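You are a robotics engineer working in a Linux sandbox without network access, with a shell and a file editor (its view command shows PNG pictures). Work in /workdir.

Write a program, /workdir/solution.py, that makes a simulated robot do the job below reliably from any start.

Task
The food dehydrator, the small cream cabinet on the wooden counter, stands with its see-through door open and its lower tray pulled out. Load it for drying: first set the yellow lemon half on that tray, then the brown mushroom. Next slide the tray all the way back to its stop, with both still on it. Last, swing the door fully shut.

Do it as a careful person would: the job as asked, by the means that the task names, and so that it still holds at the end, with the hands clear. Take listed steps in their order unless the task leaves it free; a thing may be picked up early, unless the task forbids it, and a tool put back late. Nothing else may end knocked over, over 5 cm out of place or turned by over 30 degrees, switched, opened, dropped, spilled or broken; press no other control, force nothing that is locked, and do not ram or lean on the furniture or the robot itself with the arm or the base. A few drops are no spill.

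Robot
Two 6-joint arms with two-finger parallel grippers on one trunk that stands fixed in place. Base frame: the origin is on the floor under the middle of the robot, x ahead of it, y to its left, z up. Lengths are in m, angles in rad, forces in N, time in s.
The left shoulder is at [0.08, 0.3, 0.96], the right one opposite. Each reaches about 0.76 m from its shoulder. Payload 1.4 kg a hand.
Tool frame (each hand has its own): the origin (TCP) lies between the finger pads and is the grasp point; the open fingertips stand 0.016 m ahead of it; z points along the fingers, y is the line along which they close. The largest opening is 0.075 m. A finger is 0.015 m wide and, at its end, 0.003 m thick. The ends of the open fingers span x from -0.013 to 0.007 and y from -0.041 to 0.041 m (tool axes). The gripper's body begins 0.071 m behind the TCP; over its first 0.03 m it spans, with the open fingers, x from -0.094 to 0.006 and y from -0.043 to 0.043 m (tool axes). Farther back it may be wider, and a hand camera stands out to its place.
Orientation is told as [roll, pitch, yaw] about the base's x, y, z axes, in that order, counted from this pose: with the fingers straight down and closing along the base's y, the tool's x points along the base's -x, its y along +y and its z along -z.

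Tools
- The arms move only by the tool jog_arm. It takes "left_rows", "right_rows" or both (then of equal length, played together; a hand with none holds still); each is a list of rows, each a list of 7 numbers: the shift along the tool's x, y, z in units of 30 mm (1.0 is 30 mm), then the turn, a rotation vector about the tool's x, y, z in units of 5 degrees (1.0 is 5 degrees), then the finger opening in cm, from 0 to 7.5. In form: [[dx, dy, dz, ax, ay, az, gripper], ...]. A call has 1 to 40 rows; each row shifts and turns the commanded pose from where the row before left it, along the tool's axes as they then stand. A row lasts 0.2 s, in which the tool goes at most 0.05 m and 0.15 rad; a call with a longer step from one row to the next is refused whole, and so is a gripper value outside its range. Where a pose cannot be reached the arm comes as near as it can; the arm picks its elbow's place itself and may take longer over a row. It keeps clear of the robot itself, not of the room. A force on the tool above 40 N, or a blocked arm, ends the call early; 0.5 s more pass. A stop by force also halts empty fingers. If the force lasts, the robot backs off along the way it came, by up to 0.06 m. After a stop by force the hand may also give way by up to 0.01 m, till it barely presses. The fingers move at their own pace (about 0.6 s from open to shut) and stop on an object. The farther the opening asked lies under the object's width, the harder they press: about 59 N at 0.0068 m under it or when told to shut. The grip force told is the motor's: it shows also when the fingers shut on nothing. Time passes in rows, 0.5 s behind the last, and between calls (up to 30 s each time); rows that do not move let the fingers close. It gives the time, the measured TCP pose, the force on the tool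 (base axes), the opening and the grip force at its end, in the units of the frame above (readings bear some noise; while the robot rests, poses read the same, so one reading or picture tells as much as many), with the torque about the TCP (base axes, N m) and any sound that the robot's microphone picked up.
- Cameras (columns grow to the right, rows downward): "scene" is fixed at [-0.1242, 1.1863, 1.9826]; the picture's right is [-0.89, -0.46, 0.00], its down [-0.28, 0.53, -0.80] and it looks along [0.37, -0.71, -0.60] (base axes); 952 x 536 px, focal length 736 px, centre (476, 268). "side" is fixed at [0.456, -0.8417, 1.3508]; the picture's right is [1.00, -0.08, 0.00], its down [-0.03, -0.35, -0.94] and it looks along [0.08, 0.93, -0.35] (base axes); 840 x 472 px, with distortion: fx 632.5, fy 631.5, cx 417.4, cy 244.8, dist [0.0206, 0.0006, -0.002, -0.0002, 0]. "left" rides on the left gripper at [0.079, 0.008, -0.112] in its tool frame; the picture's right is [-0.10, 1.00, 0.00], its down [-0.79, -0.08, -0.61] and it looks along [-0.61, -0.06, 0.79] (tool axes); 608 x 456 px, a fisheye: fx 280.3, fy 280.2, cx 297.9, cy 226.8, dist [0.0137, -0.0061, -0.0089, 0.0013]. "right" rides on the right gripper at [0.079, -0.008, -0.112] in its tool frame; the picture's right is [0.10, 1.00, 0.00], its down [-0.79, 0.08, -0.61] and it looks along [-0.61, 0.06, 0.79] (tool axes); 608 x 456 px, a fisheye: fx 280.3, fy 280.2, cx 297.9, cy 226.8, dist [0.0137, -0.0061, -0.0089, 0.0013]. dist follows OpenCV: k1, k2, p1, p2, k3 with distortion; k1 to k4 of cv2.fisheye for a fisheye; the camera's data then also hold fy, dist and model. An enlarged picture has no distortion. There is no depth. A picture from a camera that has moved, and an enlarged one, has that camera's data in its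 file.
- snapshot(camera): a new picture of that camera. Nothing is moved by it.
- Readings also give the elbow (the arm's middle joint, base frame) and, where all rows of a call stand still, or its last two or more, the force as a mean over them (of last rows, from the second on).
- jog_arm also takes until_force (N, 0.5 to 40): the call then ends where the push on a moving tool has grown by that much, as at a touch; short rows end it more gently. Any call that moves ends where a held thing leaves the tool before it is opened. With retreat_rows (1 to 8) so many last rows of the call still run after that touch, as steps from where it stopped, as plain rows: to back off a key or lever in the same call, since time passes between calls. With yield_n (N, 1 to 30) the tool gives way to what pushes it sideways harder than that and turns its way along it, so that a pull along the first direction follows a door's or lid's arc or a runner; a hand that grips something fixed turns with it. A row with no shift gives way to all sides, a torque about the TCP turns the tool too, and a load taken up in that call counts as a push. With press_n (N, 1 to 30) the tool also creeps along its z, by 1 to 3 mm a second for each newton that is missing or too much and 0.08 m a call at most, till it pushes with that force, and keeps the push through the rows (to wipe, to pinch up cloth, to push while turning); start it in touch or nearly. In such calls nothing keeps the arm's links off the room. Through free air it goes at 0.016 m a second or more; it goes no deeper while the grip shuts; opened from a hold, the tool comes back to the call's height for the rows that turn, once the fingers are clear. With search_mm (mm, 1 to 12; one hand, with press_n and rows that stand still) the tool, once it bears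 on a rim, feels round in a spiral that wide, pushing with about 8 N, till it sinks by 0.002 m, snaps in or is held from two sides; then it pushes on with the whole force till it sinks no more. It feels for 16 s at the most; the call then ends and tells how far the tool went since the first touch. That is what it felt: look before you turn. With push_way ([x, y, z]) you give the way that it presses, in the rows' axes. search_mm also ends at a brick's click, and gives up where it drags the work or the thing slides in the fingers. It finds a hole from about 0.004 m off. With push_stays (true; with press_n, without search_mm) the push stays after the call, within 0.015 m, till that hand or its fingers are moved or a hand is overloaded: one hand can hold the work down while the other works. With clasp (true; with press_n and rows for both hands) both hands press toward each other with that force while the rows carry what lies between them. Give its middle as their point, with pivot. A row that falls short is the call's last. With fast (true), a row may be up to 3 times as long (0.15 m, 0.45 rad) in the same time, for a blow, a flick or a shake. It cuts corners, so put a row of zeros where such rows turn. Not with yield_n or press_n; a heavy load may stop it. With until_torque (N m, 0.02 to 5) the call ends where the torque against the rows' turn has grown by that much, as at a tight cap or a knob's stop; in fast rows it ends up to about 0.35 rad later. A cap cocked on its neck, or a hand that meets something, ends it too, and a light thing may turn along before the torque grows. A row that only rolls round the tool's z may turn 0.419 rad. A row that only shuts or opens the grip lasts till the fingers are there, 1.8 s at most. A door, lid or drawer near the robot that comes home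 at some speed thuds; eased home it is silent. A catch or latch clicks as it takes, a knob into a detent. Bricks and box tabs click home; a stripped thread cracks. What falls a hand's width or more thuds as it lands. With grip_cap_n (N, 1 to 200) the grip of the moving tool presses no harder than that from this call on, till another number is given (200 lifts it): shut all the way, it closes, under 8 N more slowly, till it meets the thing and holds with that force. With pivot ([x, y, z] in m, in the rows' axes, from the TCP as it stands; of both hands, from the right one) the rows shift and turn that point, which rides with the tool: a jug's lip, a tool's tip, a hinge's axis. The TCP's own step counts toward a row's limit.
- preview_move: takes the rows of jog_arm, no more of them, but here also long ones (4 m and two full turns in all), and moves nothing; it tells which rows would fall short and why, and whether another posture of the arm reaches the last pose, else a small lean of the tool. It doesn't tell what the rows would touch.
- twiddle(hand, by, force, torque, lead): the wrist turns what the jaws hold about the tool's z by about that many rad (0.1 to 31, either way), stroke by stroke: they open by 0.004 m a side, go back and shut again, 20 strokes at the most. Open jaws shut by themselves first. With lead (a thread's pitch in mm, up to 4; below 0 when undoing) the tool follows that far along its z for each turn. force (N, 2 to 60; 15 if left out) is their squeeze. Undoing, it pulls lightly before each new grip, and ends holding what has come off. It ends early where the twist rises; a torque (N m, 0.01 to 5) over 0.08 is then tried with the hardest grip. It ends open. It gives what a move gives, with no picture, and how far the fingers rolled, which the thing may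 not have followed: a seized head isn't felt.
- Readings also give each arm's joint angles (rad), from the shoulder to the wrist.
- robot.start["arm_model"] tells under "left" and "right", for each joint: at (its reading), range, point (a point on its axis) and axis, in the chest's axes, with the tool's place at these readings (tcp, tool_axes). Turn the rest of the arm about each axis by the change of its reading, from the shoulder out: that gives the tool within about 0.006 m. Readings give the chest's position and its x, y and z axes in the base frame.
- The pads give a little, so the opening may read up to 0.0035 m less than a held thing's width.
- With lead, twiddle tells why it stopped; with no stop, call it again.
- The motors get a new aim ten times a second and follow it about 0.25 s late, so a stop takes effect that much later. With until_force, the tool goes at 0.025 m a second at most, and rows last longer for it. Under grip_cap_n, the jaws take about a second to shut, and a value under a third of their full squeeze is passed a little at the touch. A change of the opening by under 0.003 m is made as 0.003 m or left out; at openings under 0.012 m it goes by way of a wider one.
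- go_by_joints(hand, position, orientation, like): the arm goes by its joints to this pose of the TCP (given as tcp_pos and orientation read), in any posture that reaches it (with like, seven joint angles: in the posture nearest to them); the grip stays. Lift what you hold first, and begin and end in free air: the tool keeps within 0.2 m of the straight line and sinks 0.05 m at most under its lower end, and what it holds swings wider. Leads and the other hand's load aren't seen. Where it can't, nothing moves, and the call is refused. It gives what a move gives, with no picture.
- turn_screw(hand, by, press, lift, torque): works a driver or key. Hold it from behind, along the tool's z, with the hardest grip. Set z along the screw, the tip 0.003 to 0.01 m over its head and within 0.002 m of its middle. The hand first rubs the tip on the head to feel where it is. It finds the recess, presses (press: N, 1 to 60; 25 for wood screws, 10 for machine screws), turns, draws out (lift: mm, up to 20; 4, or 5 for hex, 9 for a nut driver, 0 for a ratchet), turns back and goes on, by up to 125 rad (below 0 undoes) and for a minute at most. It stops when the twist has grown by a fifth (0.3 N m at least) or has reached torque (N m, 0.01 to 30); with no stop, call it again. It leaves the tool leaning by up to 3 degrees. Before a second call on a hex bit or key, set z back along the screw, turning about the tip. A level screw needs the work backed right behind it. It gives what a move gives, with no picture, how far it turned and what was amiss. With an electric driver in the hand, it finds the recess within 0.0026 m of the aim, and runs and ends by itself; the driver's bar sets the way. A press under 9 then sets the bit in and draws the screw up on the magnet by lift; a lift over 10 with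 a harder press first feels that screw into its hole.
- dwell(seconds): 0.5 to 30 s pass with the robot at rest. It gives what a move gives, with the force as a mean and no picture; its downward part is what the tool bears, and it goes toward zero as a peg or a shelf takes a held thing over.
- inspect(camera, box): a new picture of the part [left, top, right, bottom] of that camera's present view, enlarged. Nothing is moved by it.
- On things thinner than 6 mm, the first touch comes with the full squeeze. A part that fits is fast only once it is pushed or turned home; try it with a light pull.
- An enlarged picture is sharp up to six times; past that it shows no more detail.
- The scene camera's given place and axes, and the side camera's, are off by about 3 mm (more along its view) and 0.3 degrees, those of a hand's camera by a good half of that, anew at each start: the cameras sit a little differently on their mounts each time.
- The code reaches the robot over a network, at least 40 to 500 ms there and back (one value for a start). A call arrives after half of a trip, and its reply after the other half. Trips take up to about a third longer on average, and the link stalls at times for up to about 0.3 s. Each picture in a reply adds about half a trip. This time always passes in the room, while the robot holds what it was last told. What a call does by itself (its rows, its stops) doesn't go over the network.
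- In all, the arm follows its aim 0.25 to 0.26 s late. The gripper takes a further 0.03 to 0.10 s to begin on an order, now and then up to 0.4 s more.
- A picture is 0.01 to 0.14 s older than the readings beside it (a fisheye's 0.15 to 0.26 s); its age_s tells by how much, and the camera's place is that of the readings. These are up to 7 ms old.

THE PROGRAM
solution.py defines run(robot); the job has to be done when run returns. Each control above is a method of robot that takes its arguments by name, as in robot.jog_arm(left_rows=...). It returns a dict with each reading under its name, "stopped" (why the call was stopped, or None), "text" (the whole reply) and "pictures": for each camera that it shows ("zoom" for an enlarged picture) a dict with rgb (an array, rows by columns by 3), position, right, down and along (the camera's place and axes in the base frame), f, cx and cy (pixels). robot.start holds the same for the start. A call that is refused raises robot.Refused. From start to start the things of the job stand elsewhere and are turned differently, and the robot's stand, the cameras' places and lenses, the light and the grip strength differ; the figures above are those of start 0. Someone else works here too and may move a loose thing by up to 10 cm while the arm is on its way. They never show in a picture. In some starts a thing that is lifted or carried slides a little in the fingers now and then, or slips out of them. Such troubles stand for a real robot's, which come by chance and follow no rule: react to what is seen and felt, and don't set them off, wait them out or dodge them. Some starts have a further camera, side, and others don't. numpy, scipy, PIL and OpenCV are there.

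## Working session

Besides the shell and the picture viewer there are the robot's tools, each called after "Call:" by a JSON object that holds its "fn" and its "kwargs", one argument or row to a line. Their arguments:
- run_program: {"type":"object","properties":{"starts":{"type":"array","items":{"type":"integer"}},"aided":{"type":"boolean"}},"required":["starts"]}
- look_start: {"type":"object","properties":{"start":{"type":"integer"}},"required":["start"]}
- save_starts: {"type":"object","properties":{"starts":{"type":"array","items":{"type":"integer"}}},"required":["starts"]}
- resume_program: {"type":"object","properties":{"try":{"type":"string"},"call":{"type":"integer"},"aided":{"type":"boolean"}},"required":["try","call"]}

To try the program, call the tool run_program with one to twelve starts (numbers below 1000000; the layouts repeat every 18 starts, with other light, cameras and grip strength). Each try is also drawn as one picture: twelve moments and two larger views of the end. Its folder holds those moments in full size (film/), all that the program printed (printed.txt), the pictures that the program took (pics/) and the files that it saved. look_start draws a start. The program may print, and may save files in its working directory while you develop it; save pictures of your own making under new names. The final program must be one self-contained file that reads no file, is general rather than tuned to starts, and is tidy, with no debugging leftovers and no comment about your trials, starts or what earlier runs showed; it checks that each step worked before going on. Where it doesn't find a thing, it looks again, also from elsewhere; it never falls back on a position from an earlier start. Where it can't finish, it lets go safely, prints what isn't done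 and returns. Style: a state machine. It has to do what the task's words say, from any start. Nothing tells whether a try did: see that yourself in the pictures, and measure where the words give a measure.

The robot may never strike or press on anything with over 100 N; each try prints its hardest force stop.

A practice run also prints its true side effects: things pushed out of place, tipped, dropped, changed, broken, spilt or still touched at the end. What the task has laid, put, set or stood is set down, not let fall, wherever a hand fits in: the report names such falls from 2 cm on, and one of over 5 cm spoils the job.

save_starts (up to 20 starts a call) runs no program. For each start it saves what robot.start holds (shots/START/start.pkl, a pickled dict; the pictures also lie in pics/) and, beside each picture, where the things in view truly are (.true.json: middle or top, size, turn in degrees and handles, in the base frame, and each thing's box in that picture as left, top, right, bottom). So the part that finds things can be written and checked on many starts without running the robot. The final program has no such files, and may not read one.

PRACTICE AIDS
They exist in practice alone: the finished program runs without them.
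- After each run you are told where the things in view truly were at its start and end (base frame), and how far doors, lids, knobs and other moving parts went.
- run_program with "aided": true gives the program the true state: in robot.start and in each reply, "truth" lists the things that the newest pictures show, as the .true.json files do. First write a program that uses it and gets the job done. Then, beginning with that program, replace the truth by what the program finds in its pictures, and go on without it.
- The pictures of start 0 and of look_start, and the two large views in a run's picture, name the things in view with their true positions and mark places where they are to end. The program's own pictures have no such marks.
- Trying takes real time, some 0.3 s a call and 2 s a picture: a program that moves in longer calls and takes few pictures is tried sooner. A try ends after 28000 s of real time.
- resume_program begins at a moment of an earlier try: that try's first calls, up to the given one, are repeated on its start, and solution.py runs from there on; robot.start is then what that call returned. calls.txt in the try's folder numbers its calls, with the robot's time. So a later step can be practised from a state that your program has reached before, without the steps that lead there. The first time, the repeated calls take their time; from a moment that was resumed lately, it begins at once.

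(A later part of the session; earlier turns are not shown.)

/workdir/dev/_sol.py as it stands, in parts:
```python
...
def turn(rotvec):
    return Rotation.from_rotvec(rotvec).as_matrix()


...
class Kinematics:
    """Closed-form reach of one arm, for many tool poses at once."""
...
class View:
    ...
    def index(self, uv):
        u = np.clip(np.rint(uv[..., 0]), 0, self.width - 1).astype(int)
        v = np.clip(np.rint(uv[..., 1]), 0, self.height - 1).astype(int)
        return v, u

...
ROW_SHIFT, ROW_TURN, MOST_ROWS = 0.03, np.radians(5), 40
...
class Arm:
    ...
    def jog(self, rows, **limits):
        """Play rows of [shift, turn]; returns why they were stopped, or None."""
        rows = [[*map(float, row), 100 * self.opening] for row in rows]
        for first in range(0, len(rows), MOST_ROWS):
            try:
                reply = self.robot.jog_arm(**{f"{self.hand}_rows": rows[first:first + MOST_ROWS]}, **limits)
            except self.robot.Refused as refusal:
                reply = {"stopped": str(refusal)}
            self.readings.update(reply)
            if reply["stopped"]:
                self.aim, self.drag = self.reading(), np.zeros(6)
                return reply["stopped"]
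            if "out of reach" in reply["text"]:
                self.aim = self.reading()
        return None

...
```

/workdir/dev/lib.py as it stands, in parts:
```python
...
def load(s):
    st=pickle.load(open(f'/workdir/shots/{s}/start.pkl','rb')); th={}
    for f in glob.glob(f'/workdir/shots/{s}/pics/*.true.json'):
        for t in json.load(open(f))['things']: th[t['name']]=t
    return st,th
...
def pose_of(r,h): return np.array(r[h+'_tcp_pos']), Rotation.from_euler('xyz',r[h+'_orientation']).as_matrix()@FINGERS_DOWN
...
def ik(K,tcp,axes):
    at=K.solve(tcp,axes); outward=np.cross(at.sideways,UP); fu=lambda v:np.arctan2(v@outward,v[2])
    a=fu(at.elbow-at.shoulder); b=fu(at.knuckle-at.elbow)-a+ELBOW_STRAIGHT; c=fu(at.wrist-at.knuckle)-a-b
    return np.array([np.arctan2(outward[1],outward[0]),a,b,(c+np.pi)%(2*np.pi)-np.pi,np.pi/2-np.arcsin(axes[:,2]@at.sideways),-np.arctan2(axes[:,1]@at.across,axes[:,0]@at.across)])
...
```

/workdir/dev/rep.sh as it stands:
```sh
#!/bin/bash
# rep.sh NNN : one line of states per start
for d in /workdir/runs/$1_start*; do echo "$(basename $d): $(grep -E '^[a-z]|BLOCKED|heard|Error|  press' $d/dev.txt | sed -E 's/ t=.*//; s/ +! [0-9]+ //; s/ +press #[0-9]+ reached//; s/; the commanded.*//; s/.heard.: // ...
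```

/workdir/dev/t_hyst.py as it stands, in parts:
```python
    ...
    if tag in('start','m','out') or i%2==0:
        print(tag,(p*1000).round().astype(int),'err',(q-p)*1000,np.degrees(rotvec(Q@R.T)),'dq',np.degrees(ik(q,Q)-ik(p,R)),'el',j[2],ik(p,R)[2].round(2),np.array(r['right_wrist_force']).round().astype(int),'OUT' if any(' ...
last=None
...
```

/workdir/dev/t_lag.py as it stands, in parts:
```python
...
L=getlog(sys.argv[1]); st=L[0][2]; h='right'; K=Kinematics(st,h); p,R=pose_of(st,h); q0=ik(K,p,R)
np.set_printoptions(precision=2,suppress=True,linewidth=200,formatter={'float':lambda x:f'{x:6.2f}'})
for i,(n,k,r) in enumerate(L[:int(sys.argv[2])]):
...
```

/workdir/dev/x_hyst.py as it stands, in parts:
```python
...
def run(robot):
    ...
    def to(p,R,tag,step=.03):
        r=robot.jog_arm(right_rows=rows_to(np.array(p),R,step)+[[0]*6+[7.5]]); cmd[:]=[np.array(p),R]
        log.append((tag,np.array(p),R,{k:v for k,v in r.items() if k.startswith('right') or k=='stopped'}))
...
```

Call:
{"fn": "run_program", "kwargs": {
  "starts": [4,6,10,14,15,26],
  "aided": true
}}

```text
start 4: the program ran to its end; ended at 276 s after 101 calls; force stops 0; side effects: none; picture: runs/015_start4/film.png
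truly, at the start (base frame, m): lemon half middle [0.58, -0.27, 0.915], turned -115.0 degrees; lower dehydrator tray mesh top [0.69, 0.03, 0.943], turned -90.0 degrees; mushroom middle [0.684, -0.286, 0.922], turned -48.0 degrees; lower dehydrator tray middle [0.687, 0.03, 0.943], slid to 0.16 (shut 0.0, open 0.17); dehydrator door middle [0.576, 0.211, 1.0], turned to 108.0 degrees (shut 0.0, open 110.0); tumble dryer start button middle [0.501, 0.415, 0.76], slid to -0.0 (shut 0.0, open 0.002); empty ginger ale can middle [0.6, -0.47, 0.944], turned -90.0 degrees; tumble dryer power button middle [0.501, 0.52, 0.76], slid to -0.0 (shut 0.0, open 0.002); empty lemonade can middle [0.61, -0.555, 0.944], turned -90.0 degrees; tumble dryer program dial middle [0.493, 0.675, 0.776], turned to 0.0 degrees (shut 0.0, open 315.0)
truly, at the end (base frame, m): lower dehydrator tray middle [0.847, 0.03, 0.943], slid to 0.0 (shut 0.0, open 0.17); dehydrator door middle [0.715, 0.025, 1.0], turned to 0.0 degrees (shut 0.0, open 110.0); dehydrator dial middle [0.709, -0.06, 1.13], turned to 0.0 degrees (shut 0.0, open 180.0); tumble dryer start button middle [0.501, 0.415, 0.76], slid to -0.0 (shut 0.0, open 0.002); upper dehydrator tray middle [0.847, 0.03, 1.018], slid to 0.0 (shut 0.0, open 0.17); tumble dryer power button middle [0.501, 0.52, 0.76], slid to -0.0 (shut 0.0, open 0.002); empty ginger ale can middle [0.6, -0.47, 0.944], turned -90.0 degrees; food dehydrator middle [0.85, 0.03, 1.03], turned -90.0 degrees
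truly, parts that move: lower dehydrator tray slides from 0 (shut) to 170 (open) mm: 160 at the start, -0 to 160 on the way, 0 at the end; dehydrator door turns from 0 (shut) to 110 (open) degrees: 108 at the start, 0 to 108 on the way, 0 at the end; tumble dryer start button slides from 0 (shut) to 2 (open) mm: -0 at the start, -0 to -0 on the way, -0 at the end; tumble dryer power button slides from 0 (shut) to 2 (open) mm: -0 at the start, -0 to -0 on the way, -0 at the end; tumble dryer program dial turns from 0 (shut) to 315 (open) degrees: 0 at the start, 0 to 0 on the way, 0 at the end; dehydrator dial turns from 0 (shut) to 180 (open) degrees: 0 at the start, 0 to 0 on the way, 0 at the end; upper dehydrator tray slides from 0 (shut) to 170 (open) mm: 0 at the start, 0 to 0 on the way, 0 at the end; clothes peg jaw turns from 0 (shut) to 14 (open) degrees: -0 at the start, -0 to -0 on the way, -0 at the end

start 6: the program ran to its end; ended at 269 s after 119 calls; force stops 0; side effects: none; picture: runs/015_start6/film.png
truly, at the start (base frame, m): lemon half middle [0.535, -0.222, 0.915], turned 136.0 degrees; lower dehydrator tray mesh top [0.64, 0.03, 0.943], turned -90.0 degrees; mushroom middle [0.597, -0.33, 0.922], turned 122.0 degrees; lower dehydrator tray middle [0.637, 0.03, 0.943], slid to 0.16 (shut 0.0, open 0.17); dehydrator door middle [0.526, 0.211, 1.0], turned to 108.0 degrees (shut 0.0, open 110.0); tumble dryer start button middle [0.451, 0.415, 0.76], slid to -0.0 (shut 0.0, open 0.002); empty ginger ale can middle [0.55, -0.477, 0.944], turned -90.0 degrees; tumble dryer power button middle [0.451, 0.52, 0.76], slid to -0.0 (shut 0.0, open 0.002); empty lemonade can middle [0.56, -0.562, 0.944], turned -90.0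 degrees; tumble dryer program dial middle [0.443, 0.675, 0.776], turned to 0.0 degrees (shut 0.0, open 315.0); upper dehydrator tray middle [0.797, 0.03, 1.018], slid to 0.0 (shut 0.0, open 0.17); dehydrator dial middle [0.659, -0.06, 1.13], turned to 0.0 degrees (shut 0.0, open 180.0)
truly, at the end (base frame, m): dehydrator door middle [0.665, 0.025, 1.0], turned to 0.0 degrees (shut 0.0, open 110.0); dehydrator dial middle [0.659, -0.06, 1.13], turned to 0.0 degrees (shut 0.0, open 180.0); tumble dryer start button middle [0.451, 0.415, 0.76], slid to -0.0 (shut 0.0, open 0.002); empty ginger ale can middle [0.55, -0.477, 0.944], turned -90.0 degrees; tumble dryer power button middle [0.451, 0.52, 0.76], slid to -0.0 (shut 0.0, open 0.002); food dehydrator middle [0.8, 0.03, 1.03], turned -90.0 degrees
truly, parts that move: lower dehydrator tray slides from 0 (shut) to 170 (open) mm: 160 at the start, -0 to 160 on the way, 0 at the end; dehydrator door turns from 0 (shut) to 110 (open) degrees: 108 at the start, 0 to 108 on the way, 0 at the end; tumble dryer start button slides from 0 (shut) to 2 (open) mm: -0 at the start, -0 to -0 on the way, -0 at the end; tumble dryer power button slides from 0 (shut) to 2 (open) mm: -0 at the start, -0 to -0 on the way, -0 at the end; tumble dryer program dial turns from 0 (shut) to 315 (open) degrees: 0 at the start, 0 to 0 on the way, 0 at the end; upper dehydrator tray slides from 0 (shut) to 170 (open) mm: 0 at the start, 0 to 0 on the way, 0 at the end; dehydrator dial turns from 0 (shut) to 180 (open) degrees: 0 at the start, 0 to 0 on the way, 0 at the end; clothes peg jaw turns from 0 (shut) to 14 (open) degrees: -0 at the start, -0 to -0 on the way, -0 at the end
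the right arm: stopped in row 16 (right hand): the held thing left the tool; the commanded pose is now the measured one

start 10: the program ran to its end; ended at 224 s after 95 calls; force stops 0; side effects: none; picture: runs/015_start10/film.png
truly, at the start (base frame, m): lemon half middle [0.527, -0.264, 0.915], turned -121.0 degrees; lower dehydrator tray mesh top [0.64, 0.03, 0.943], turned -90.0 degrees; mushroom middle [0.629, -0.352, 0.922], turned 41.0 degrees; lower dehydrator tray middle [0.637, 0.03, 0.943], slid to 0.16 (shut 0.0, open 0.17); dehydrator door middle [0.526, 0.211, 1.0], turned to 108.0 degrees (shut 0.0, open 110.0); tumble dryer start button middle [0.451, 0.415, 0.76], slid to -0.0 (shut 0.0, open 0.002); empty ginger ale can middle [0.55, -0.454, 0.944], turned -90.0 degrees; tumble dryer power button middle [0.451, 0.52, 0.76], slid to -0.0 (shut 0.0, open 0.002); empty lemonade can middle [0.56, -0.539, 0.944], turned -90.0 degrees; tumble dryer program dial middle [0.443, 0.675, 0.776], turned to 0.0 degrees (shut 0.0, open 315.0); upper dehydrator tray middle [0.797, 0.03, 1.018], slid to 0.0 (shut 0.0, open 0.17); dehydrator dial middle [0.659, -0.06, 1.13], turned to 0.0 degrees (shut 0.0, open 180.0); rechargeable battery middle [0.63, -0.669, 0.907], turned -90.0 degrees; face cloth middle [0.752, 0.673, 0.857], its own corners [[0.653, 0.571, 0.856], [0.847, 0.573, 0.858], [0.847, 0.767, 0.857], [0.653, 0.767, 0.857]], 100% lying open
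truly, at the end (base frame, m): lower dehydrator tray middle [0.797, 0.03, 0.943], slid to 0.0 (shut 0.0, open 0.17); dehydrator door middle [0.665, 0.025, 1.0], turned to 0.0 degrees (shut 0.0, open 110.0); dehydrator dial middle [0.659, -0.06, 1.13], turned to 0.0 degrees (shut 0.0, open 180.0); tumble dryer start button middle [0.451, 0.415, 0.76], slid to -0.0 (shut 0.0, open 0.002); empty ginger ale can middle [0.55, -0.454, 0.944], turned -90.0 degrees; upper dehydrator tray middle [0.797, 0.03, 1.018], slid to 0.0 (shut 0.0, open 0.17); tumble dryer power button middle [0.451, 0.52, 0.76], slid to -0.0 (shut 0.0, open 0.002); food dehydrator middle [0.8, 0.03, 1.03], turned -90.0 degrees
truly, parts that move: lower dehydrator tray slides from 0 (shut) to 170 (open) mm: 160 at the start, -0 to 160 on the way, 0 at the end; dehydrator door turns from 0 (shut) to 110 (open) degrees: 108 at the start, 0 to 108 on the way, 0 at the end; tumble dryer start button slides from 0 (shut) to 2 (open) mm: -0 at the start, -0 to -0 on the way, -0 at the end; tumble dryer power button slides from 0 (shut) to 2 (open) mm: -0 at the start, -0 to -0 on the way, -0 at the end; tumble dryer program dial turns from 0 (shut) to 315 (open) degrees: 0 at the start, 0 to 0 on the way, 0 at the end; upper dehydrator tray slides from 0 (shut) to 170 (open) mm: 0 at the start, 0 to 0 on the way, 0 at the end; dehydrator dial turns from 0 (shut) to 180 (open) degrees: 0 at the start, 0 to 0 on the way, 0 at the end; clothes peg jaw turns from 0 (shut) to 14 (open) degrees: -0 at the start, -0 to -0 on the way, -0 at the end

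start 14: the program ran to its end; ended at 267 s after 94 calls; force stops 0; side effects: none; picture: runs/015_start14/film.png
truly, at the start (base frame, m): lemon half middle [0.534, -0.305, 0.915], turned -155.0 degrees; lower dehydrator tray mesh top [0.69, 0.03, 0.943], turned -90.0 degrees; mushroom middle [0.653, -0.359, 0.922], turned -173.0 degrees; lower dehydrator tray middle [0.687, 0.03, 0.943], slid to 0.16 (shut 0.0, open 0.17); dehydrator door middle [0.576, 0.211, 1.0], turned to 108.0 degrees (shut 0.0, open 110.0); tumble dryer start button middle [0.501, 0.415, 0.76], slid to -0.0 (shut 0.0, open 0.002); empty ginger ale can middle [0.6, -0.486, 0.944], turned -90.0 degrees; empty lemonade can middle [0.61, -0.571, 0.944], turned -90.0 degrees; tumble dryer power button middle [0.501, 0.52, 0.76], slid to -0.0 (shut 0.0, open 0.002); rechargeable battery middle [0.68, -0.701, 0.907], turned -90.0 degrees; rechargeable battery middle [0.692, -0.741, 0.907], turned -81.0 degrees; rechargeable battery middle [0.68, -0.781, 0.907], turned -72.0 degrees; tumble dryer program dial middle [0.493, 0.675, 0.776], turned to 0.0 degrees (shut 0.0, open 315.0)
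truly, at the end (base frame, m): lower dehydrator tray middle [0.847, 0.03, 0.943], slid to 0.0 (shut 0.0, open 0.17); dehydrator door middle [0.714, 0.025, 1.0], turned to 0.0 degrees (shut 0.0, open 110.0); dehydrator dial middle [0.709, -0.06, 1.13], turned to 0.0 degrees (shut 0.0, open 180.0); tumble dryer start button middle [0.501, 0.415, 0.76], slid to -0.0 (shut 0.0, open 0.002); upper dehydrator tray middle [0.847, 0.03, 1.018], slid to 0.0 (shut 0.0, open 0.17); tumble dryer power button middle [0.501, 0.52, 0.76], slid to -0.0 (shut 0.0, open 0.002); food dehydrator middle [0.85, 0.03, 1.03], turned -90.0 degrees; empty ginger ale can middle [0.6, -0.486, 0.944], turned -90.0 degrees
truly, parts that move: lower dehydrator tray slides from 0 (shut) to 170 (open) mm: 160 at the start, -0 to 160 on the way, 0 at the end; dehydrator door turns from 0 (shut) to 110 (open) degrees: 108 at the start, -0 to 108 on the way, 0 at the end; tumble dryer start button slides from 0 (shut) to 2 (open) mm: -0 at the start, -0 to -0 on the way, -0 at the end; tumble dryer power button slides from 0 (shut) to 2 (open) mm: -0 at the start, -0 to -0 on the way, -0 at the end; tumble dryer program dial turns from 0 (shut) to 315 (open) degrees: 0 at the start, 0 to 0 on the way, 0 at the end; dehydrator dial turns from 0 (shut) to 180 (open) degrees: 0 at the start, 0 to 0 on the way, 0 at the end; charger switch turns from -7 (shut) to 7 (open) degrees: -7 at the start, -7 to -7 on the way, -7 at the end; upper dehydrator tray slides from 0 (shut) to 170 (open) mm: 0 at the start, 0 to 0 on the way, 0 at the end

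start 15: the program ran to its end; ended at 415 s after 175 calls; force stops 0; side effects: none; picture: runs/015_start15/film.png
truly, at the start (base frame, m): lemon half middle [0.683, -0.169, 0.915], turned -145.0 degrees; lower dehydrator tray mesh top [0.69, 0.03, 0.943], turned -90.0 degrees; mushroom middle [0.649, -0.305, 0.922], turned -5.0 degrees; lower dehydrator tray middle [0.687, 0.03, 0.943], slid to 0.16 (shut 0.0, open 0.17); dehydrator door middle [0.576, 0.211, 1.0], turned to 108.0 degrees (shut 0.0, open 110.0); empty ginger ale can middle [0.6, -0.387, 0.944], turned -90.0 degrees; tumble dryer start button middle [0.501, 0.415, 0.76], slid to -0.0 (shut 0.0, open 0.002); empty lemonade can middle [0.61, -0.472, 0.944], turned -90.0 degrees; tumble dryer power button middle [0.501, 0.52, 0.76], slid to -0.0 (shut 0.0, open 0.002); rechargeable battery middle [0.68, -0.602, 0.907], turned -90.0 degrees; tumble dryer program dial middle [0.493, 0.675, 0.776], turned to 0.0 degrees (shut 0.0, open 315.0)
truly, at the end (base frame, m): lower dehydrator tray middle [0.847, 0.03, 0.943], slid to 0.0 (shut 0.0, open 0.17); dehydrator door middle [0.715, 0.025, 1.0], turned to 0.0 degrees (shut 0.0, open 110.0); dehydrator dial middle [0.709, -0.06, 1.13], turned to 0.0 degrees (shut 0.0, open 180.0); empty ginger ale can middle [0.6, -0.387, 0.944], turned -90.0 degrees; tumble dryer start button middle [0.501, 0.415, 0.76], slid to -0.0 (shut 0.0, open 0.002); tumble dryer power button middle [0.501, 0.52, 0.76], slid to -0.0 (shut 0.0, open 0.002); empty lemonade can middle [0.61, -0.472, 0.944], turned -90.0 degrees; upper dehydrator tray middle [0.847, 0.03, 1.018], slid to 0.0 (shut 0.0, open 0.17); food dehydrator middle [0.85, 0.03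, 1.03], turned -90.0 degrees
truly, parts that move: lower dehydrator tray slides from 0 (shut) to 170 (open) mm: 160 at the start, -0 to 160 on the way, 0 at the end; dehydrator door turns from 0 (shut) to 110 (open) degrees: 108 at the start, -0 to 108 on the way, 0 at the end; tumble dryer start button slides from 0 (shut) to 2 (open) mm: -0 at the start, -0 to -0 on the way, -0 at the end; tumble dryer power button slides from 0 (shut) to 2 (open) mm: -0 at the start, -0 to -0 on the way, -0 at the end; tumble dryer program dial turns from 0 (shut) to 315 (open) degrees: 0 at the start, 0 to 0 on the way, 0 at the end; dehydrator dial turns from 0 (shut) to 180 (open) degrees: 0 at the start, 0 to 0 on the way, 0 at the end; upper dehydrator tray slides from 0 (shut) to 170 (open) mm: 0 at the start, 0 to 0 on the way, 0 at the end; can crusher lever turns from 0 (shut) to 104 (open) degrees: -0 at the start, -0 to -0 on the way, -0 at the end
the right arm: stopped in row 1 (right hand): the held thing left the tool; the commanded pose is now the measured one
the right arm: stopped in row 11 (right hand): the held thing left the tool; the commanded pose is now the measured one

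start 26: the program ran to its end; ended at 258 s after 102 calls; force stops 0; side effects: none; picture: runs/015_start26/film.png
truly, at the start (base frame, m): lemon half middle [0.58, -0.085, 0.915], turned -12.0 degrees; lower dehydrator tray mesh top [0.69, -0.02, 0.943], turned -90.0 degrees; mushroom middle [0.531, -0.296, 0.922], turned -106.0 degrees; lower dehydrator tray middle [0.687, -0.02, 0.943], slid to 0.16 (shut 0.0, open 0.17); dehydrator door middle [0.576, 0.161, 1.0], turned to 108.0 degrees (shut 0.0, open 110.0); tumble dryer start button middle [0.501, 0.365, 0.76], slid to -0.0 (shut 0.0, open 0.002); empty ginger ale can middle [0.545, -0.385, 0.944], turned -90.0 degrees; tumble dryer power button middle [0.501, 0.47, 0.76], slid to -0.0 (shut 0.0, open 0.002); empty lemonade can middle [0.555, -0.47, 0.944], turned -90.0 degrees; tumble dryer program dial middle [0.493, 0.625, 0.776], turned to 0.0 degrees (shut 0.0, open 315.0); rechargeable battery middle [0.625, -0.6, 0.907], turned -90.0 degrees; rechargeable battery middle [0.637, -0.64, 0.907], turned -81.0 degrees; dehydrator dial middle [0.709, -0.11, 1.13], turned to 0.0 degrees (shut 0.0, open 180.0); rechargeable battery middle [0.625, -0.68, 0.907], turned -72.0 degrees
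truly, at the end (base frame, m): lower dehydrator tray middle [0.847, -0.02, 0.943], slid to 0.0 (shut 0.0, open 0.17); dehydrator door middle [0.714, -0.025, 1.0], turned to 0.0 degrees (shut 0.0, open 110.0); dehydrator dial middle [0.709, -0.11, 1.13], turned to 0.0 degrees (shut 0.0, open 180.0); empty ginger ale can middle [0.545, -0.385, 0.944], turned -90.0 degrees; empty lemonade can middle [0.555, -0.47, 0.944], turned -90.0 degrees; tumble dryer start button middle [0.501, 0.365, 0.76], slid to -0.0 (shut 0.0, open 0.002); upper dehydrator tray middle [0.847, -0.02, 1.018], slid to 0.0 (shut 0.0, open 0.17); food dehydrator middle [0.85, -0.02, 1.03], turned -90.0 degrees; tumble dryer power button middle [0.501, 0.47, 0.76], slid to -0.0 (shut 0.0, open 0.002)
truly, parts that move: lower dehydrator tray slides from 0 (shut) to 170 (open) mm: 160 at the start, -0 to 160 on the way, 0 at the end; dehydrator door turns from 0 (shut) to 110 (open) degrees: 108 at the start, 0 to 108 on the way, 0 at the end; tumble dryer start button slides from 0 (shut) to 2 (open) mm: -0 at the start, -0 to -0 on the way, -0 at the end; tumble dryer power button slides from 0 (shut) to 2 (open) mm: -0 at the start, -0 to -0 on the way, -0 at the end; tumble dryer program dial turns from 0 (shut) to 315 (open) degrees: 0 at the start, 0 to 0 on the way, 0 at the end; dehydrator dial turns from 0 (shut) to 180 (open) degrees: 0 at the start, 0 to 0 on the way, 0 at the end; upper dehydrator tray slides from 0 (shut) to 170 (open) mm: 0 at the start, 0 to 0 on the way, 0 at the end; clothes peg jaw turns from 0 (shut) to 14 (open) degrees: -0 at the start, -0 to -0 on the way, -0 at the end
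```

```bash
cd /workdir/dev; ./rep.sh 015; cat > fin.py <<'E'
import sys,glob,pickle,numpy as np
for d in sorted(glob.glob(f'/workdir/runs/{sys.argv[1]}_start*')):
    L=pickle.load(open(d+'/log.pkl','rb')); T={}; tl=[]
    for i,(n,k,r) in enumerate(L):
        for t in r.get('truth') or []:
            T[t['name']]=t
            if t['name']=='mushroom' and (not tl or abs(tl[-1][1]-t.get('tilt',0))>12): tl.append((i,t.get('tilt',0)))
    o=np.array(T['dehydrator door']['pivot'])-[-0.007,0.138,0]
    print(d.split('/')[-1],[(((np.array(T[n]['centre'])-o)*1000).round().tolist(),T[n].get('tilt')) for n in('lemon half','mushroom')],tl)
E
python3 fin.py 015; for s in 4 14 26; do echo == $s; sed -n '/^push_tray/,/^survey/p' ../runs/015_start$s/dev.txt | cut -c1-150 | sed -E 's/follow //; s/ w [0-9.]+ f [0-9.]+//' | head -22; done
```

```text
015_start10: locate PICK PICK survey push_tray {'thud'}  -1.0 locate survey swing_door {'click'}  3.1 check_door end 222.4 
015_start14: locate PICK PICK survey push_tray {'thud'}  -1.6 locate survey swing_door {'click'}  -0.9 check_door end 262.9 
015_start15: locate survey approach close_in survey approach close_in take carry    BLOCKED the right arm: stopped in row 1 (right hand): the held thing left the tool recover survey approach close_in take    BLOCKED the right arm: stopped in row 11 (right hand): the held thing left the tool recover survey approach close_in take PICK PICK survey push_tray  1.6 locate survey swing_door {'click'}  5.3 check_door end 412.4 
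015_start26: locate PICK PICK survey push_tray  -3.9 locate survey swing_door check_door swing_door {'click'}  1.9 check_door end 255.0 
015_start4: locate PICK PICK survey push_tray {'thud'}  3.3 locate survey swing_door {'click'}  5.7 check_door end 271.1 
015_start6: locate PICK survey approach close_in take carry    BLOCKED the right arm: stopped in row 16 (right hand): the held thing left the tool recover PICK survey push_tray {'thud'}  -2.2 locate survey swing_door {'click'}  4.8 check_door end 266.8 
015_start10 [([96.0, 27.0, 59.0], 0), ([94.0, -61.0, 66.0], 0)] [(0, 0)]
015_start14 [([74.0, -12.0, 59.0], 0), ([67.0, -80.0, 66.0], 0)] [(0, 0)]
015_start15 [([99.0, -4.0, 59.0], 0), ([53.0, -85.0, 66.0], 0)] [(0, 0)]
015_start26 [([82.0, 33.0, 59.0], 0), ([88.0, -71.0, 66.0], 0)] [(0, 0)]
015_start4 [([82.0, 30.0, 59.0], 0), ([66.0, -94.0, 64.0], 45)] [(0, 0), (67, 44)]
015_start6 [([80.0, 28.0, 59.0], 0), ([69.0, -63.0, 64.0], 48)] [(0, 0), (42, 51)]
== 4
push_tray t=143.2 mt 0
    #56 r at [-195.2  -68.6   43.6] [15.3 81.3] miss [-1.3 -1.6 -3.6] F [-1.4 -2.4  1.6]
    sight_cabinet #57 share 0.67 shift [-5.4 -5.8  0.6] turn [-0.1  0.3 -0.5]
    #58 r at [-176.3  -65.1   46.5] [15.  82.1] miss [-0.5  1.9 -0.7] F [-2.9 -1.1  2.6]
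    #59 r at [-165.5  -67.1   47.7] [15.  82.3] miss [-0.7 -0.1  0.5] F [-4.2 -3.4  1.6]
    #60 r at [-141.5  -67.4   48.9] [14.4 82.6] miss [-2.7 -0.5  1.7] F [-6.7 -2.9  1.5]
    #61 r at [-80.1 -67.6  49.2] [14.3 82.3] miss [-1.3 -0.6  2. ] F [-11.7  -4.8   3.7]
    #62 r at [ -3.3 -67.2  50.3] [14.4 82.1] miss [-1.4 -0.2  3.1] F [-10.2  -4.8   0.7]
    #63 r at [ -0.8 -67.2  50.3] [14.3 82.1] miss [-0.9 -0.2  3. ] F [-10.4  -3.6   0.9]
    #64 r at [  1.8 -67.1  50.4] [14.3 82.1] miss [-0.4 -0.1  3.1] F [-10.7  -4.4   1.1]
    #65 r at [  3.  -67.3  50.3] [14.4 82.2] miss [-1.1 -0.3  3.1] F [-10.9  -3.4   0.9]
    #66 r at [  5.7 -67.3  50.3] [14.4 82.3] miss [-0.5 -0.3  3.1] F [-9.2 -3.3  1.7]
    ! 67 {'heard': 'thud'}
    #67 r at [  8.1 -67.1  50.3] [14.3 82.3] miss [-0.  -0.1  3.1] F [-11.4  -3.8   2.3]
    #68 r at [  8.5 -67.   50.2] [14.3 82.1] miss [-1.6  0.   2.9] F [-15.8  -6.2   1.4]
    #69 r at [  9. -67.  50.] [13.9 81.9] miss [-3.1  0.   2.8] F [-19.8  -6.9   2.3]
    #70 r at [  9.5 -66.7  50. ] [13.  81.7] miss [-4.7  0.3  2.7] F [-22.6  -8.8   2.6]
    press #70 reached 3.3
    #71 r at [-49.5 -69.2  43.9] [15.2 81.8] miss [ 1.1 -2.2 -3.3] F [ 1.9  1.8 -2. ]
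    #73 r at [-282.4 -117.3  142.1] [ 5.2 44.7] miss [-2.4  2.7  2.1] F [-2.1 -2.  -2.1]
locate t=207.9 mt 45
    find_door #77 109.0 true 108.0
== 14
push_tray t=146.5 mt 0
    #56 r at [-194.3  -66.4   47. ] [15.1 82.1] miss [-0.4  0.6 -0.2] F [-0.3 -2.1  3.5]
    sight_cabinet #57 share 0.69 shift [-5.5 -5.3  0.5] turn [ 0.2 -0.  -0.2]
    #58 r at [-177.2  -66.9   47.6] [15.  82.1] miss [-1.3  0.1  0.4] F [-3.5 -2.8  1.9]
    #59 r at [-165.3  -65.7   47.9] [15.2 82.2] miss [-0.5  1.3  0.7] F [-4.  -2.2  1.8]
    #60 r at [-144.   -65.9   47.2] [14.7 82.2] miss [-5.2  1.1  0. ] F [-8.4 -3.   2.4]
    #61 r at [-82.3 -66.4  47.4] [14.8 81.9] miss [-3.4  0.5  0.2] F [-8.4 -2.3  1.9]
    #62 r at [ -4.6 -67.1  47.4] [14.9 81.9] miss [-2.8 -0.1  0.1] F [-10.4  -3.5   2.4]
    #63 r at [ -1.7 -67.   47.7] [14.9 81.8] miss [-1.8 -0.1  0.5] F [-10.5  -4.    2.3]
    #64 r at [  0.8 -67.   47.3] [14.9 81.8] miss [-1.3  0.   0.1] F [-15.7  -7.5   1.9]
    #65 r at [  2.4 -67.1  47.6] [14.7 81.8] miss [-1.8 -0.1  0.4] F [-10.8  -3.9   1. ]
    ! 66 {'heard': 'thud'}
    #66 r at [  4.  -67.   47.5] [14.7 81.8] miss [-2.2  0.   0.2] F [-13.8  -4.4   2.2]
    #67 r at [  4.3 -67.   47.5] [14.6 81.6] miss [-3.9  0.   0.2] F [-17.1  -6.2   2.5]
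    #68 r at [  4.5 -66.8  47.4] [13.6 81.2] miss [-5.6  0.2  0.2] F [-19.9  -7.4   3. ]
    press #68 reached -1.6
    #69 r at [-54.9 -70.2  41.4] [15.3 81.4] miss [ 0.6 -3.2 -5.8] F [ 4.   2.7 -2. ]
    #71 r at [-279.5 -120.   144.7] [ 5.5 44.5] miss [0.5 0.  4.7] F [ 2.1  3.4 -0.9]
locate t=208.6 mt 0
    find_door #75 108.0 true 108.0
survey t=208.6 mt 0
== 26
push_tray t=127.0 mt 0
    #55 r at [-191.   -67.7   44.1] [15.8 81.4] miss [-1.2 -0.7 -3.1] F [-1.8 -1.2  1.5]
    sight_cabinet #56 share 0.70 shift [-6.8 -4.9  2. ] turn [-0.2  0.1 -0.3]
    #57 r at [-172.3  -66.4   48.6] [15.2 82.2] miss [-0.5  0.6  1.3] F [-4.4 -1.1  2. ]
    #58 r at [-160.6  -66.9   46.3] [15.2 82.2] miss [ 0.2  0.1 -1. ] F [-3.  -1.4  2. ]
    #59 r at [-138.8  -66.4   47. ] [15.2 82.2] miss [-4.   0.6 -0.2] F [-8.1 -3.4  1.7]
    #60 r at [-77.8 -66.8  47.3] [15.2 82.1] miss [-2.9  0.2  0.1] F [-8.5 -2.2  2.3]
    #61 r at [ -2.  -67.2  48. ] [14.9 82.1] miss [-0.2 -0.2  0.8] F [-9.7 -2.6  1.3]
    #62 r at [ -0.1 -67.3  48. ] [15.  82.2] miss [-0.3 -0.3  0.8] F [-9.4 -2.7  2.5]
    #63 r at [  1.4 -67.4  48.1] [15.  82.2] miss [-0.8 -0.4  0.9] F [-8.9 -2.7  1. ]
    #64 r at [  2.  -67.4  47.8] [15. 82.] miss [-2.2 -0.4  0.6] F [-16.2  -5.1   2.8]
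    #65 r at [  2.3 -67.3  47.8] [14.5 81.6] miss [-3.9 -0.3  0.6] F [-20.5  -6.2   3. ]
    press #65 reached -3.9
    #66 r at [-55.5 -69.1  44.7] [15.4 81.7] miss [ 2.2 -2.1 -2.6] F [ 5.9  1.8 -2.2]
    #68 r at [-281.  -118.5  141.9] [ 5.5 44.7] miss [-1.   1.5  1.9] F [5.6 3.2 2.5]
locate t=181.8 mt 0
    find_door #72 108.0 true 108.0
survey t=181.8 mt 0
```

View /workdir/runs/015_start26/film.png

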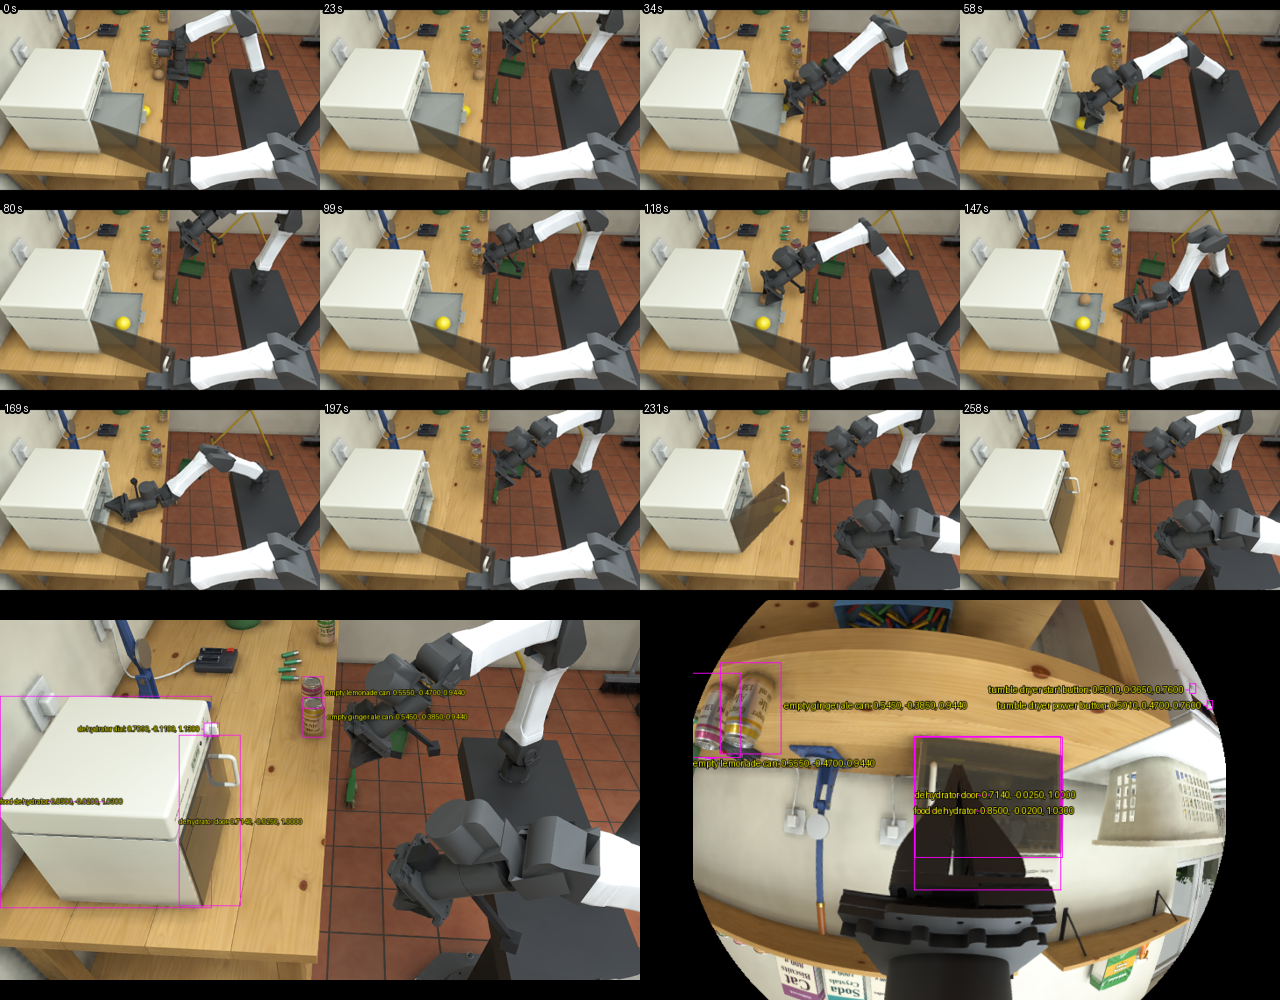

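```bash
cd /workdir/dev && sed -n '1,/^set_down/p' ../runs/015_start15/dev.txt | grep -v -E "find_tray|find_cans|find_food.*mush" | cut -c1-150 | sed -E 's/follow //; s/ F \[[^]]*\]//; s/sight_cabinet/sight/; s/ turn \[.*//' | head -90
```

```text
locate t=0.0 mt 0
    find_door #4 108.0 true 108.0
survey t=0.0 mt 0
    #5 r at [-299.3 -260.2  168.8] [10.1 41.8] miss [ 0.7 -0.1 -1.2] w 75.0 f 0.1
    sight #6 share 0.95 shift [-1.1  0.1  5.4]
    find_food #8 lemon half [ -36.6 -198.6   14.6] tilt 0 score 1.03 true [ -37. -199.   15.] tilt 0
approach t=10.6 mt 0
    #10 r at [ -84.2 -208.9   59.2] [11.9 47.4] miss [-0.8 -0.8  2.7] w 75.0 f 0.1
close_in t=28.0 mt 0 grasp [11.8 47.5] app [-38.1  -8.   38.9] merit 24
    sight #11 share 0.80 shift [-1.9 -2.4 -4.8]
    spot_food #11 lemon half None  true [   6. -233.   15.] tilt 0
survey t=28.0 mt 0
    #12 r at [-301.5 -259.7  168.3] [10.3 42. ] miss [-1.5  0.3 -1.7] w 75.0 f 0.1
    sight #13 share 0.94 shift [1.2 1.3 1.6]
    find_food #15 lemon half [   5.7 -232.9   14.6] tilt 0 score 1.03 true [   6. -233.   15.] tilt 0
approach t=34.8 mt 0
    #17 r at [ -41.7 -239.    54.6] [ 8.  52.3] miss [ 0.3  0.6 -1.1] w 75.0 f 0.0
close_in t=51.9 mt 0 grasp [ 8.2 52.5] app [-38.5  -5.6  38.9] merit 12
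    sight #18 share 0.79 shift [ 0.   2.5 -1.9]
    spot_food #18 lemon half [   5.1 -234.3   15. ] tilt 0 [-0.6 -1.4  0.4] true [   6. -233.   15.] tilt 0
    #19 r at [ -41.8 -240.4   50.8] [ 8.7 52.3] miss [ 0.8  0.5 -5.4] w 75.0 f 0.1
    #20 r at [ -20.3 -236.5   44.3] [ 8.6 53.1] miss [1.1 1.5 9.5] w 75.0 f 0.0
    #21 r at [ -16.2 -238.    27.2] [ 8.4 53. ] miss [-4.4 -1.3  2.1] w 75.0 f 0.0
    #22 r at [  -7.4 -235.    22.7] [ 8.5 53.2] miss [-3.3  0.6  5.4] w 75.0 f 0.2
    spot_food #23 lemon half [   4.2 -232.1   15. ] tilt 0 [-1.   2.2 -0. ] true [   6. -233.   15.] tilt 0
    #24 r at [ -23.5 -237.1   29.8] [ 8.2 52.8] miss [-4.4 -1.8 -1.6] w 75.0 f 0.1
    #25 r at [ -11.1 -235.3   27.9] [ 8.2 53. ] miss [ 0.3 -0.9  4.3] w 75.0 f 0.0
    #26 r at [  -9.5 -234.9   23.3] [ 8.1 53.1] miss [-1.6 -1.1  3.2] w 75.0 f 0.0
    #27 r at [  -7.4 -234.2   20.4] [ 8.2 53. ] miss [-2.3 -0.8  3.2] w 75.0 f 0.1
    spot_food #28 lemon half [   3.7 -230.9   15.4] tilt 0 [-0.5  1.2  0.3] true [   6. -233.   15.] tilt 0
take t=65.5 mt 0
    shut #29 r 4.5 w 51.1 f 5.2
    #30 r at [ -34.  -237.3   43.6] [ 7.9 52. ] miss [-3.5  0.  -8.1] w 50.6 f 3.1
carry t=71.8 mt 0
    sight #31 share 0.75 shift [-0.1 -3.8  0.4]
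    spot_food #31 lemon half [ -22.4 -240.4   32.7] tilt 1 [ 0.8 -2.3 -6.1] true [ -18. -238.   29.] tilt 37
    ! 32 {'stopped': 'stopped in row 1 (right hand): the held thing left the tool; the commanded pose is now the measured one', 'stopped in row 1 (rig
   BLOCKED the right arm: stopped in row 1 (right hand): the held thing left the tool; the commanded pose is now the measured one
recover t=78.1 mt 0
    #33 r at [ -35.1 -240.1   59.1] [ 7.1 52.4] miss [-0.2  0.1 -0.2] w 0.0 f 28.7
survey t=79.6 mt 0
    #34 r at [-299.8 -259.6  172.1] [10.6 42.3] miss [0.2 0.4 2.1] w 0.0 f 28.9
    sight #35 share 0.90 shift [-0.7  0.8  2.2]
    find_food #37 lemon half [ -26.4 -237.4   14.8] tilt 0 score 1.03 true [ -27. -238.   15.] tilt 0
approach t=85.2 mt 0
    #39 r at [ -78.  -233.3   51.9] [-6.7 49.1] miss [-4.1 -1.9 -4.4] w 75.0 f 0.0
    #40 r at [ -70.5 -230.5   58.9] [-7.  50.9] miss [3.5 1.  2.6] w 75.0 f 0.1
close_in t=104.0 mt 0 grasp [-6.8 50. ] app [-38.6   4.6  38.9] merit 20
    sight #41 share 0.75 shift [ 1.3 -0.8 -2.8]
    spot_food #41 lemon half [ -26.4 -238.5   15.9] tilt 0 [-0.  -1.1  1.1] true [ -27. -238.   15.] tilt 0
    #42 r at [ -75.9 -232.9   52.7] [-7.1 49.1] miss [-1.8 -0.4 -4.7] w 75.0 f 0.0
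    #43 r at [ -48.3 -233.8   43.4] [-6.  51.3] miss [4.5 1.4 7.4] w 75.0 f 0.0
    #44 r at [ -46.3 -237.    27.5] [-6.4 51. ] miss [-3.2 -0.6  1.2] w 75.0 f 0.1
    #45 r at [ -38.9 -236.5   19.5] [-6.5 50.7] miss [-3.4  0.8  1. ] w 75.0 f 0.2
    spot_food #46 lemon half [ -27.5 -241.    15.9] tilt 0 [-1.1 -2.5 -0. ] true [ -27. -238.   15.] tilt 0
take t=111.7 mt 0
    shut #47 r 4.5 w 51.5 f 3.7
    ! 48 {'stopped': 'stopped in row 11 (right hand): the held thing left the tool; the commanded pose is now the measured one', 'stopped in row 11 (r
   BLOCKED the right arm: stopped in row 11 (right hand): the held thing left the tool; the commanded pose is now the measured one
recover t=118.1 mt 0
    #49 r at [ -64.7 -236.3   61.8] [-6.3 50.7] miss [ 0.7 -1.   2. ] w 13.1 f 0.1
survey t=120.0 mt 0
    #50 r at [-299.6 -260.7  172. ] [10.2 42.5] miss [ 0.4 -0.7  2. ] w 0.0 f 6.1
    sight #51 share 0.92 shift [-1.8  1.6  1.7]
    find_food #53 lemon half [ -53.9 -238.2   14.6] tilt 0 score 1.02 true [ -54. -238.   15.] tilt 0
approach t=125.5 mt 0
    #55 r at [-104.  -233.6   52.5] [-6.5 44.1] miss [-3.1 -1.1 -4.3] w 75.0 f 0.1
    #56 r at [ -97.8 -232.2   57.3] [-6.3 45.5] miss [3.1 0.4 0.4] w 75.0 f 0.0
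close_in t=143.8 mt 0 grasp [-6.5 45. ] app [-38.6   4.4  38.9] merit 23
    sight #57 share 0.76 shift [ 1.1 -2.9 -1.6]
    spot_food #57 lemon half [ -55.  -239.8   16.4] tilt 0 [-1.  -1.6  1.8] true [ -54. -238.   15.] tilt 0
    #58 r at [-103.1 -233.7   52.5] [-6.5 44.5] miss [-1.1  0.5 -6.2] w 75.0 f 0.0
    #59 r at [ -79.3 -234.7   47.2] [-6.5 46. ] miss [1.5 2.  9.9] w 75.0 f 0.1
    #60 r at [ -76.  -237.5   29.6] [-6.5 45.7] miss [-4.9  0.3  2. ] w 75.0 f 0.1
    #61 r at [ -67.7 -239.    22.2] [-6.7 45.4] miss [-4.3 -0.2  2.4] w 75.0 f 0.1
    spot_food #62 lemon half [ -54.5 -242.7   16.1] tilt 0 [ 0.5 -2.9 -0.3] true [ -54. -238.   15.] tilt 0
    #63 r at [ -80.5 -238.9   31.4] [-6.6 45. ] miss [-3.6  1.1 -2.2] w 75.0 f 0.2
    #64 r at [ -70.3 -241.2   30.6] [-6.8 45.5] miss [-1.1 -0.2  4.8] w 75.0 f 0.0
    #65 r at [ -68.1 -241.4   24.8] [-6.8 45.4] miss [-2.4 -0.1  2.5] w 75.0 f 0.0
    #66 r at [ -65.4 -240.9   23.2] [-6.7 45.2] miss [-2.6  0.7  3.7] w 75.0 f 0.0
    spot_food #67 lemon half [ -54.7 -243.    16.1] tilt 0 [-0.2 -0.3  0. ] true [ -54. -238.   15.] tilt 0
take t=157.3 mt 0
    ! 68 {'stopped': 'stopped in row 3 (right hand): the held thing left the tool; the commanded pose is now the measured one', 'stopped in row 3 (rig
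    shut #68 r 4.5 w 20.7 f 0.1
    #70 r at [-103.7 -236.5   57.6] [-6.8 44.9] miss [ 0.4 -0.2 -4.5] w 70.6 f 0.0
survey t=166.2 mt 0
    #71 r at [-300.4 -260.   170.8] [10.4 42. ] miss [-0.4  0.   0.8] w 70.6 f 0.0
    sight #72 share 0.94 shift [0.4 1.4 0.7]
    find_food #74 lemon half [ -30.1 -239.6   15.1] tilt 0 score 1.02 true [ -30. -240.   15.] tilt 0
approach t=171.4 mt 0
```

```bash
cd /workdir/dev && cat > t_lag2.py <<'E'
from lib import *
def series(run):
    L=pickle.load(open(f'/workdir/runs/{run}/log.pkl','rb')); st=L[0][2]; K=Kinematics(st,'right')
    p,R=pose_of(st,'right'); out=[]; Q=[ik(K,p,R)]
    for i,(n,k,r) in enumerate(L):
        if n!='jog_arm' or 'right_rows' not in k: continue
        for row in k['right_rows']:
            p=p+R@np.array(row[:3])*.03; R=R@turn(np.array(row[3:6])*ROW_TURN); Q.append(ik(K,p,R))
        if r['stopped'] or 'out of reach' in r['text']:
            p,R=pose_of(r,'right'); Q.append(ik(K,p,R)); continue
        pr,Rr=pose_of(r,'right')
        out.append(dict(i=i,n=len(Q),cmd=Q[-1],read=ik(K,pr,Rr),p=p,R=R,pr=pr,F=r['right_wrist_force'],w=r['right_grip_width']))
    return K,np.array(Q),out
if __name__=='__main__':
    K,Q,out=series(sys.argv[1])
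    for o in out[:int(sys.argv[2])]:
        prev=out[out.index(o)-1] if False else None
    last=Q[0]; lr=Q[0]
    np.set_printoptions(precision=2,formatter={'float':lambda x:f'{x:6.2f}'})
    for o in out[:int(sys.argv[2])]:
        print(o['i'],'dcmd',np.degrees(o['cmd']-last)[:5],'dread',np.degrees(o['read']-lr)[:5],'err',np.degrees(o['read']-o['cmd'])[:5]); last=o['cmd']; lr=o['read']
E
python3 t_lag2.py 015_start15 34
```

```text
5 dcmd [ 10.24 -32.70   3.76 -12.67   0.42] dread [ 10.41 -33.12   4.16 -13.10   0.82] err [  0.18  -0.41   0.40  -0.43   0.40]
9 dcmd [  0.00   0.00   0.00   0.00   0.00] dread [ -0.01   0.08  -0.17   0.08  -0.01] err [  0.17  -0.33   0.24  -0.34   0.39]
10 dcmd [  1.33  47.38 -32.37 -18.91  -0.35] dread [  0.84  47.13 -32.64 -18.29  -0.47] err [ -0.32  -0.58  -0.03   0.28   0.27]
12 dcmd [ -1.26 -47.35  32.43  19.57   0.66] dread [ -0.70 -46.18  31.94  19.36   0.37] err [  0.24   0.59  -0.53   0.07  -0.02]
16 dcmd [  0.00   0.00   0.00   0.00   0.00] dread [ -0.02  -0.06   0.08  -0.02   0.06] err [  0.21   0.54  -0.45   0.05   0.04]
17 dcmd [ -2.58  54.10 -41.41 -22.34   0.02] dread [ -2.51  52.87 -40.24 -22.55   0.07] err [  0.28  -0.69   0.71  -0.15   0.10]
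19 dcmd [ -0.43  -2.33   2.23  -1.63  -0.88] dread [ -0.47  -0.54   1.61  -1.42  -0.66] err [  0.25   1.10   0.10   0.06   0.32]
20 dcmd [  0.39   8.16  -9.53   2.42   0.93] dread [  0.11   6.69 -10.14   2.70   0.11] err [ -0.04  -0.37  -0.50   0.34  -0.50]
21 dcmd [ -0.48   1.76   0.99  -2.67  -0.67] dread [ -0.16   1.53   0.98  -2.40   0.05] err [  0.28  -0.61  -0.51   0.62   0.22]
22 dcmd [  0.41   3.61  -6.17   2.48   0.48] dread [  0.16   3.41  -5.26   1.62   0.04] err [  0.03  -0.80   0.40  -0.24  -0.22]
24 dcmd [  0.12  -7.49   9.46  -3.19   0.23] dread [  0.08  -5.80   8.97  -2.77   0.28] err [ -0.01   0.90  -0.10   0.18  -0.17]
25 dcmd [  0.11   6.45  -9.23   4.29   0.07] dread [  0.01   4.59  -8.02   3.25   0.03] err [ -0.11  -0.96   1.11  -0.85  -0.21]
26 dcmd [  0.10   0.57   1.06  -1.55   0.08] dread [  0.05   0.41   0.37  -0.96   0.14] err [ -0.16  -1.12   0.43  -0.26  -0.14]
27 dcmd [  0.08   0.83  -1.62   0.48   0.07] dread [  0.01   1.15  -1.62   0.65  -0.10] err [ -0.23  -0.80   0.42  -0.10  -0.30]
29 dcmd [  0.00   0.00   0.00   0.00   0.00] dread [  0.11   0.36  -0.61  -0.15   0.30] err [ -0.13  -0.44  -0.19  -0.25  -0.00]
30 dcmd [  0.01 -11.63  12.50  -2.32   0.05] dread [ -0.01  -9.39  11.48  -0.77  -0.02] err [ -0.15   1.80  -1.21   1.30  -0.07]
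33 dcmd [ -0.11   1.33  -2.89   3.15  -0.27] dread [  0.09  -0.77  -1.71   1.96  -0.05] err [  0.05  -0.29  -0.02   0.10   0.15]
34 dcmd [  2.52 -55.36  44.24  21.44  -0.61] dread [  2.30 -54.53  43.63  20.97  -0.96] err [ -0.17   0.53  -0.63  -0.36  -0.21]
38 dcmd [  0.00   0.00   0.00   0.00   0.00] dread [ -0.00  -0.33   0.47   0.03  -0.08] err [ -0.17   0.20  -0.16  -0.33  -0.29]
39 dcmd [  1.87  48.77 -32.69 -21.38  15.25] dread [  1.78  47.47 -31.47 -21.03  14.77] err [ -0.27  -1.10   1.06   0.02  -0.76]
40 dcmd [  0.20   0.36  -1.06  -0.98   0.38] dread [  0.37   0.62  -1.53  -0.87   0.93] err [ -0.10  -0.84   0.59   0.13  -0.21]
42 dcmd [ -0.62  -2.02   1.20   1.98  -1.44] dread [ -0.26  -0.34   0.24   1.91  -0.82] err [  0.26   0.84  -0.37   0.06   0.41]
43 dcmd [ -0.77   7.20  -6.81  -1.76  -0.64] dread [ -0.80   5.80  -6.63  -1.64  -0.94] err [  0.23  -0.56  -0.18   0.17   0.12]
44 dcmd [ -0.33   1.36   1.93  -2.51  -0.25] dread [ -0.33   1.00   1.65  -2.36  -0.07] err [  0.24  -0.92  -0.46   0.32   0.30]
45 dcmd [ -0.19   2.85  -4.49   1.53  -0.15] dread [ -0.08   2.78  -3.38   0.85   0.03] err [  0.35  -0.99   0.65  -0.37   0.47]
47 dcmd [  0.00   0.00   0.00   0.00   0.00] dread [ -0.18   0.30  -0.73   0.43  -0.56] err [  0.17  -0.69  -0.08   0.06  -0.09]
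49 dcmd [  1.00 -10.09   6.07   2.69   0.80] dread [  0.68  -8.68   6.00   2.72   0.74] err [ -0.15   0.72  -0.15   0.08  -0.15]
50 dcmd [ -1.35 -48.52  35.92  20.73 -14.02] dread [ -1.12 -48.84  35.64  20.05 -13.59] err [  0.09   0.41  -0.42  -0.59   0.28]
54 dcmd [  0.00   0.00   0.00   0.00   0.00] dread [ -0.05  -0.05   0.15   0.59  -0.08] err [  0.04   0.36  -0.28  -0.00   0.20]
55 dcmd [  2.18  45.81 -30.80 -15.44  14.01] dread [  1.80  44.66 -29.95 -15.43  13.32] err [ -0.34  -0.79   0.58   0.01  -0.49]
56 dcmd [  0.11  -0.01  -0.47  -1.19   0.25] dread [  0.06   0.31  -0.82  -0.95   0.23] err [ -0.39  -0.46   0.23   0.25  -0.50]
58 dcmd [  0.22  -2.29   1.57   1.46   0.10] dread [  0.28  -0.71   1.39   0.30   0.03] err [ -0.32   1.11   0.05  -0.90  -0.57]
59 dcmd [ -1.22   6.88  -6.56  -1.31  -1.06] dread [ -0.57   5.10  -6.58  -0.17  -0.00] err [  0.32  -0.67   0.03   0.25   0.49]
60 dcmd [ -0.38   1.23   2.17  -2.63  -0.26] dread [ -0.43   1.24   1.68  -2.67  -0.44] err [  0.27  -0.66  -0.46   0.20   0.31]
```

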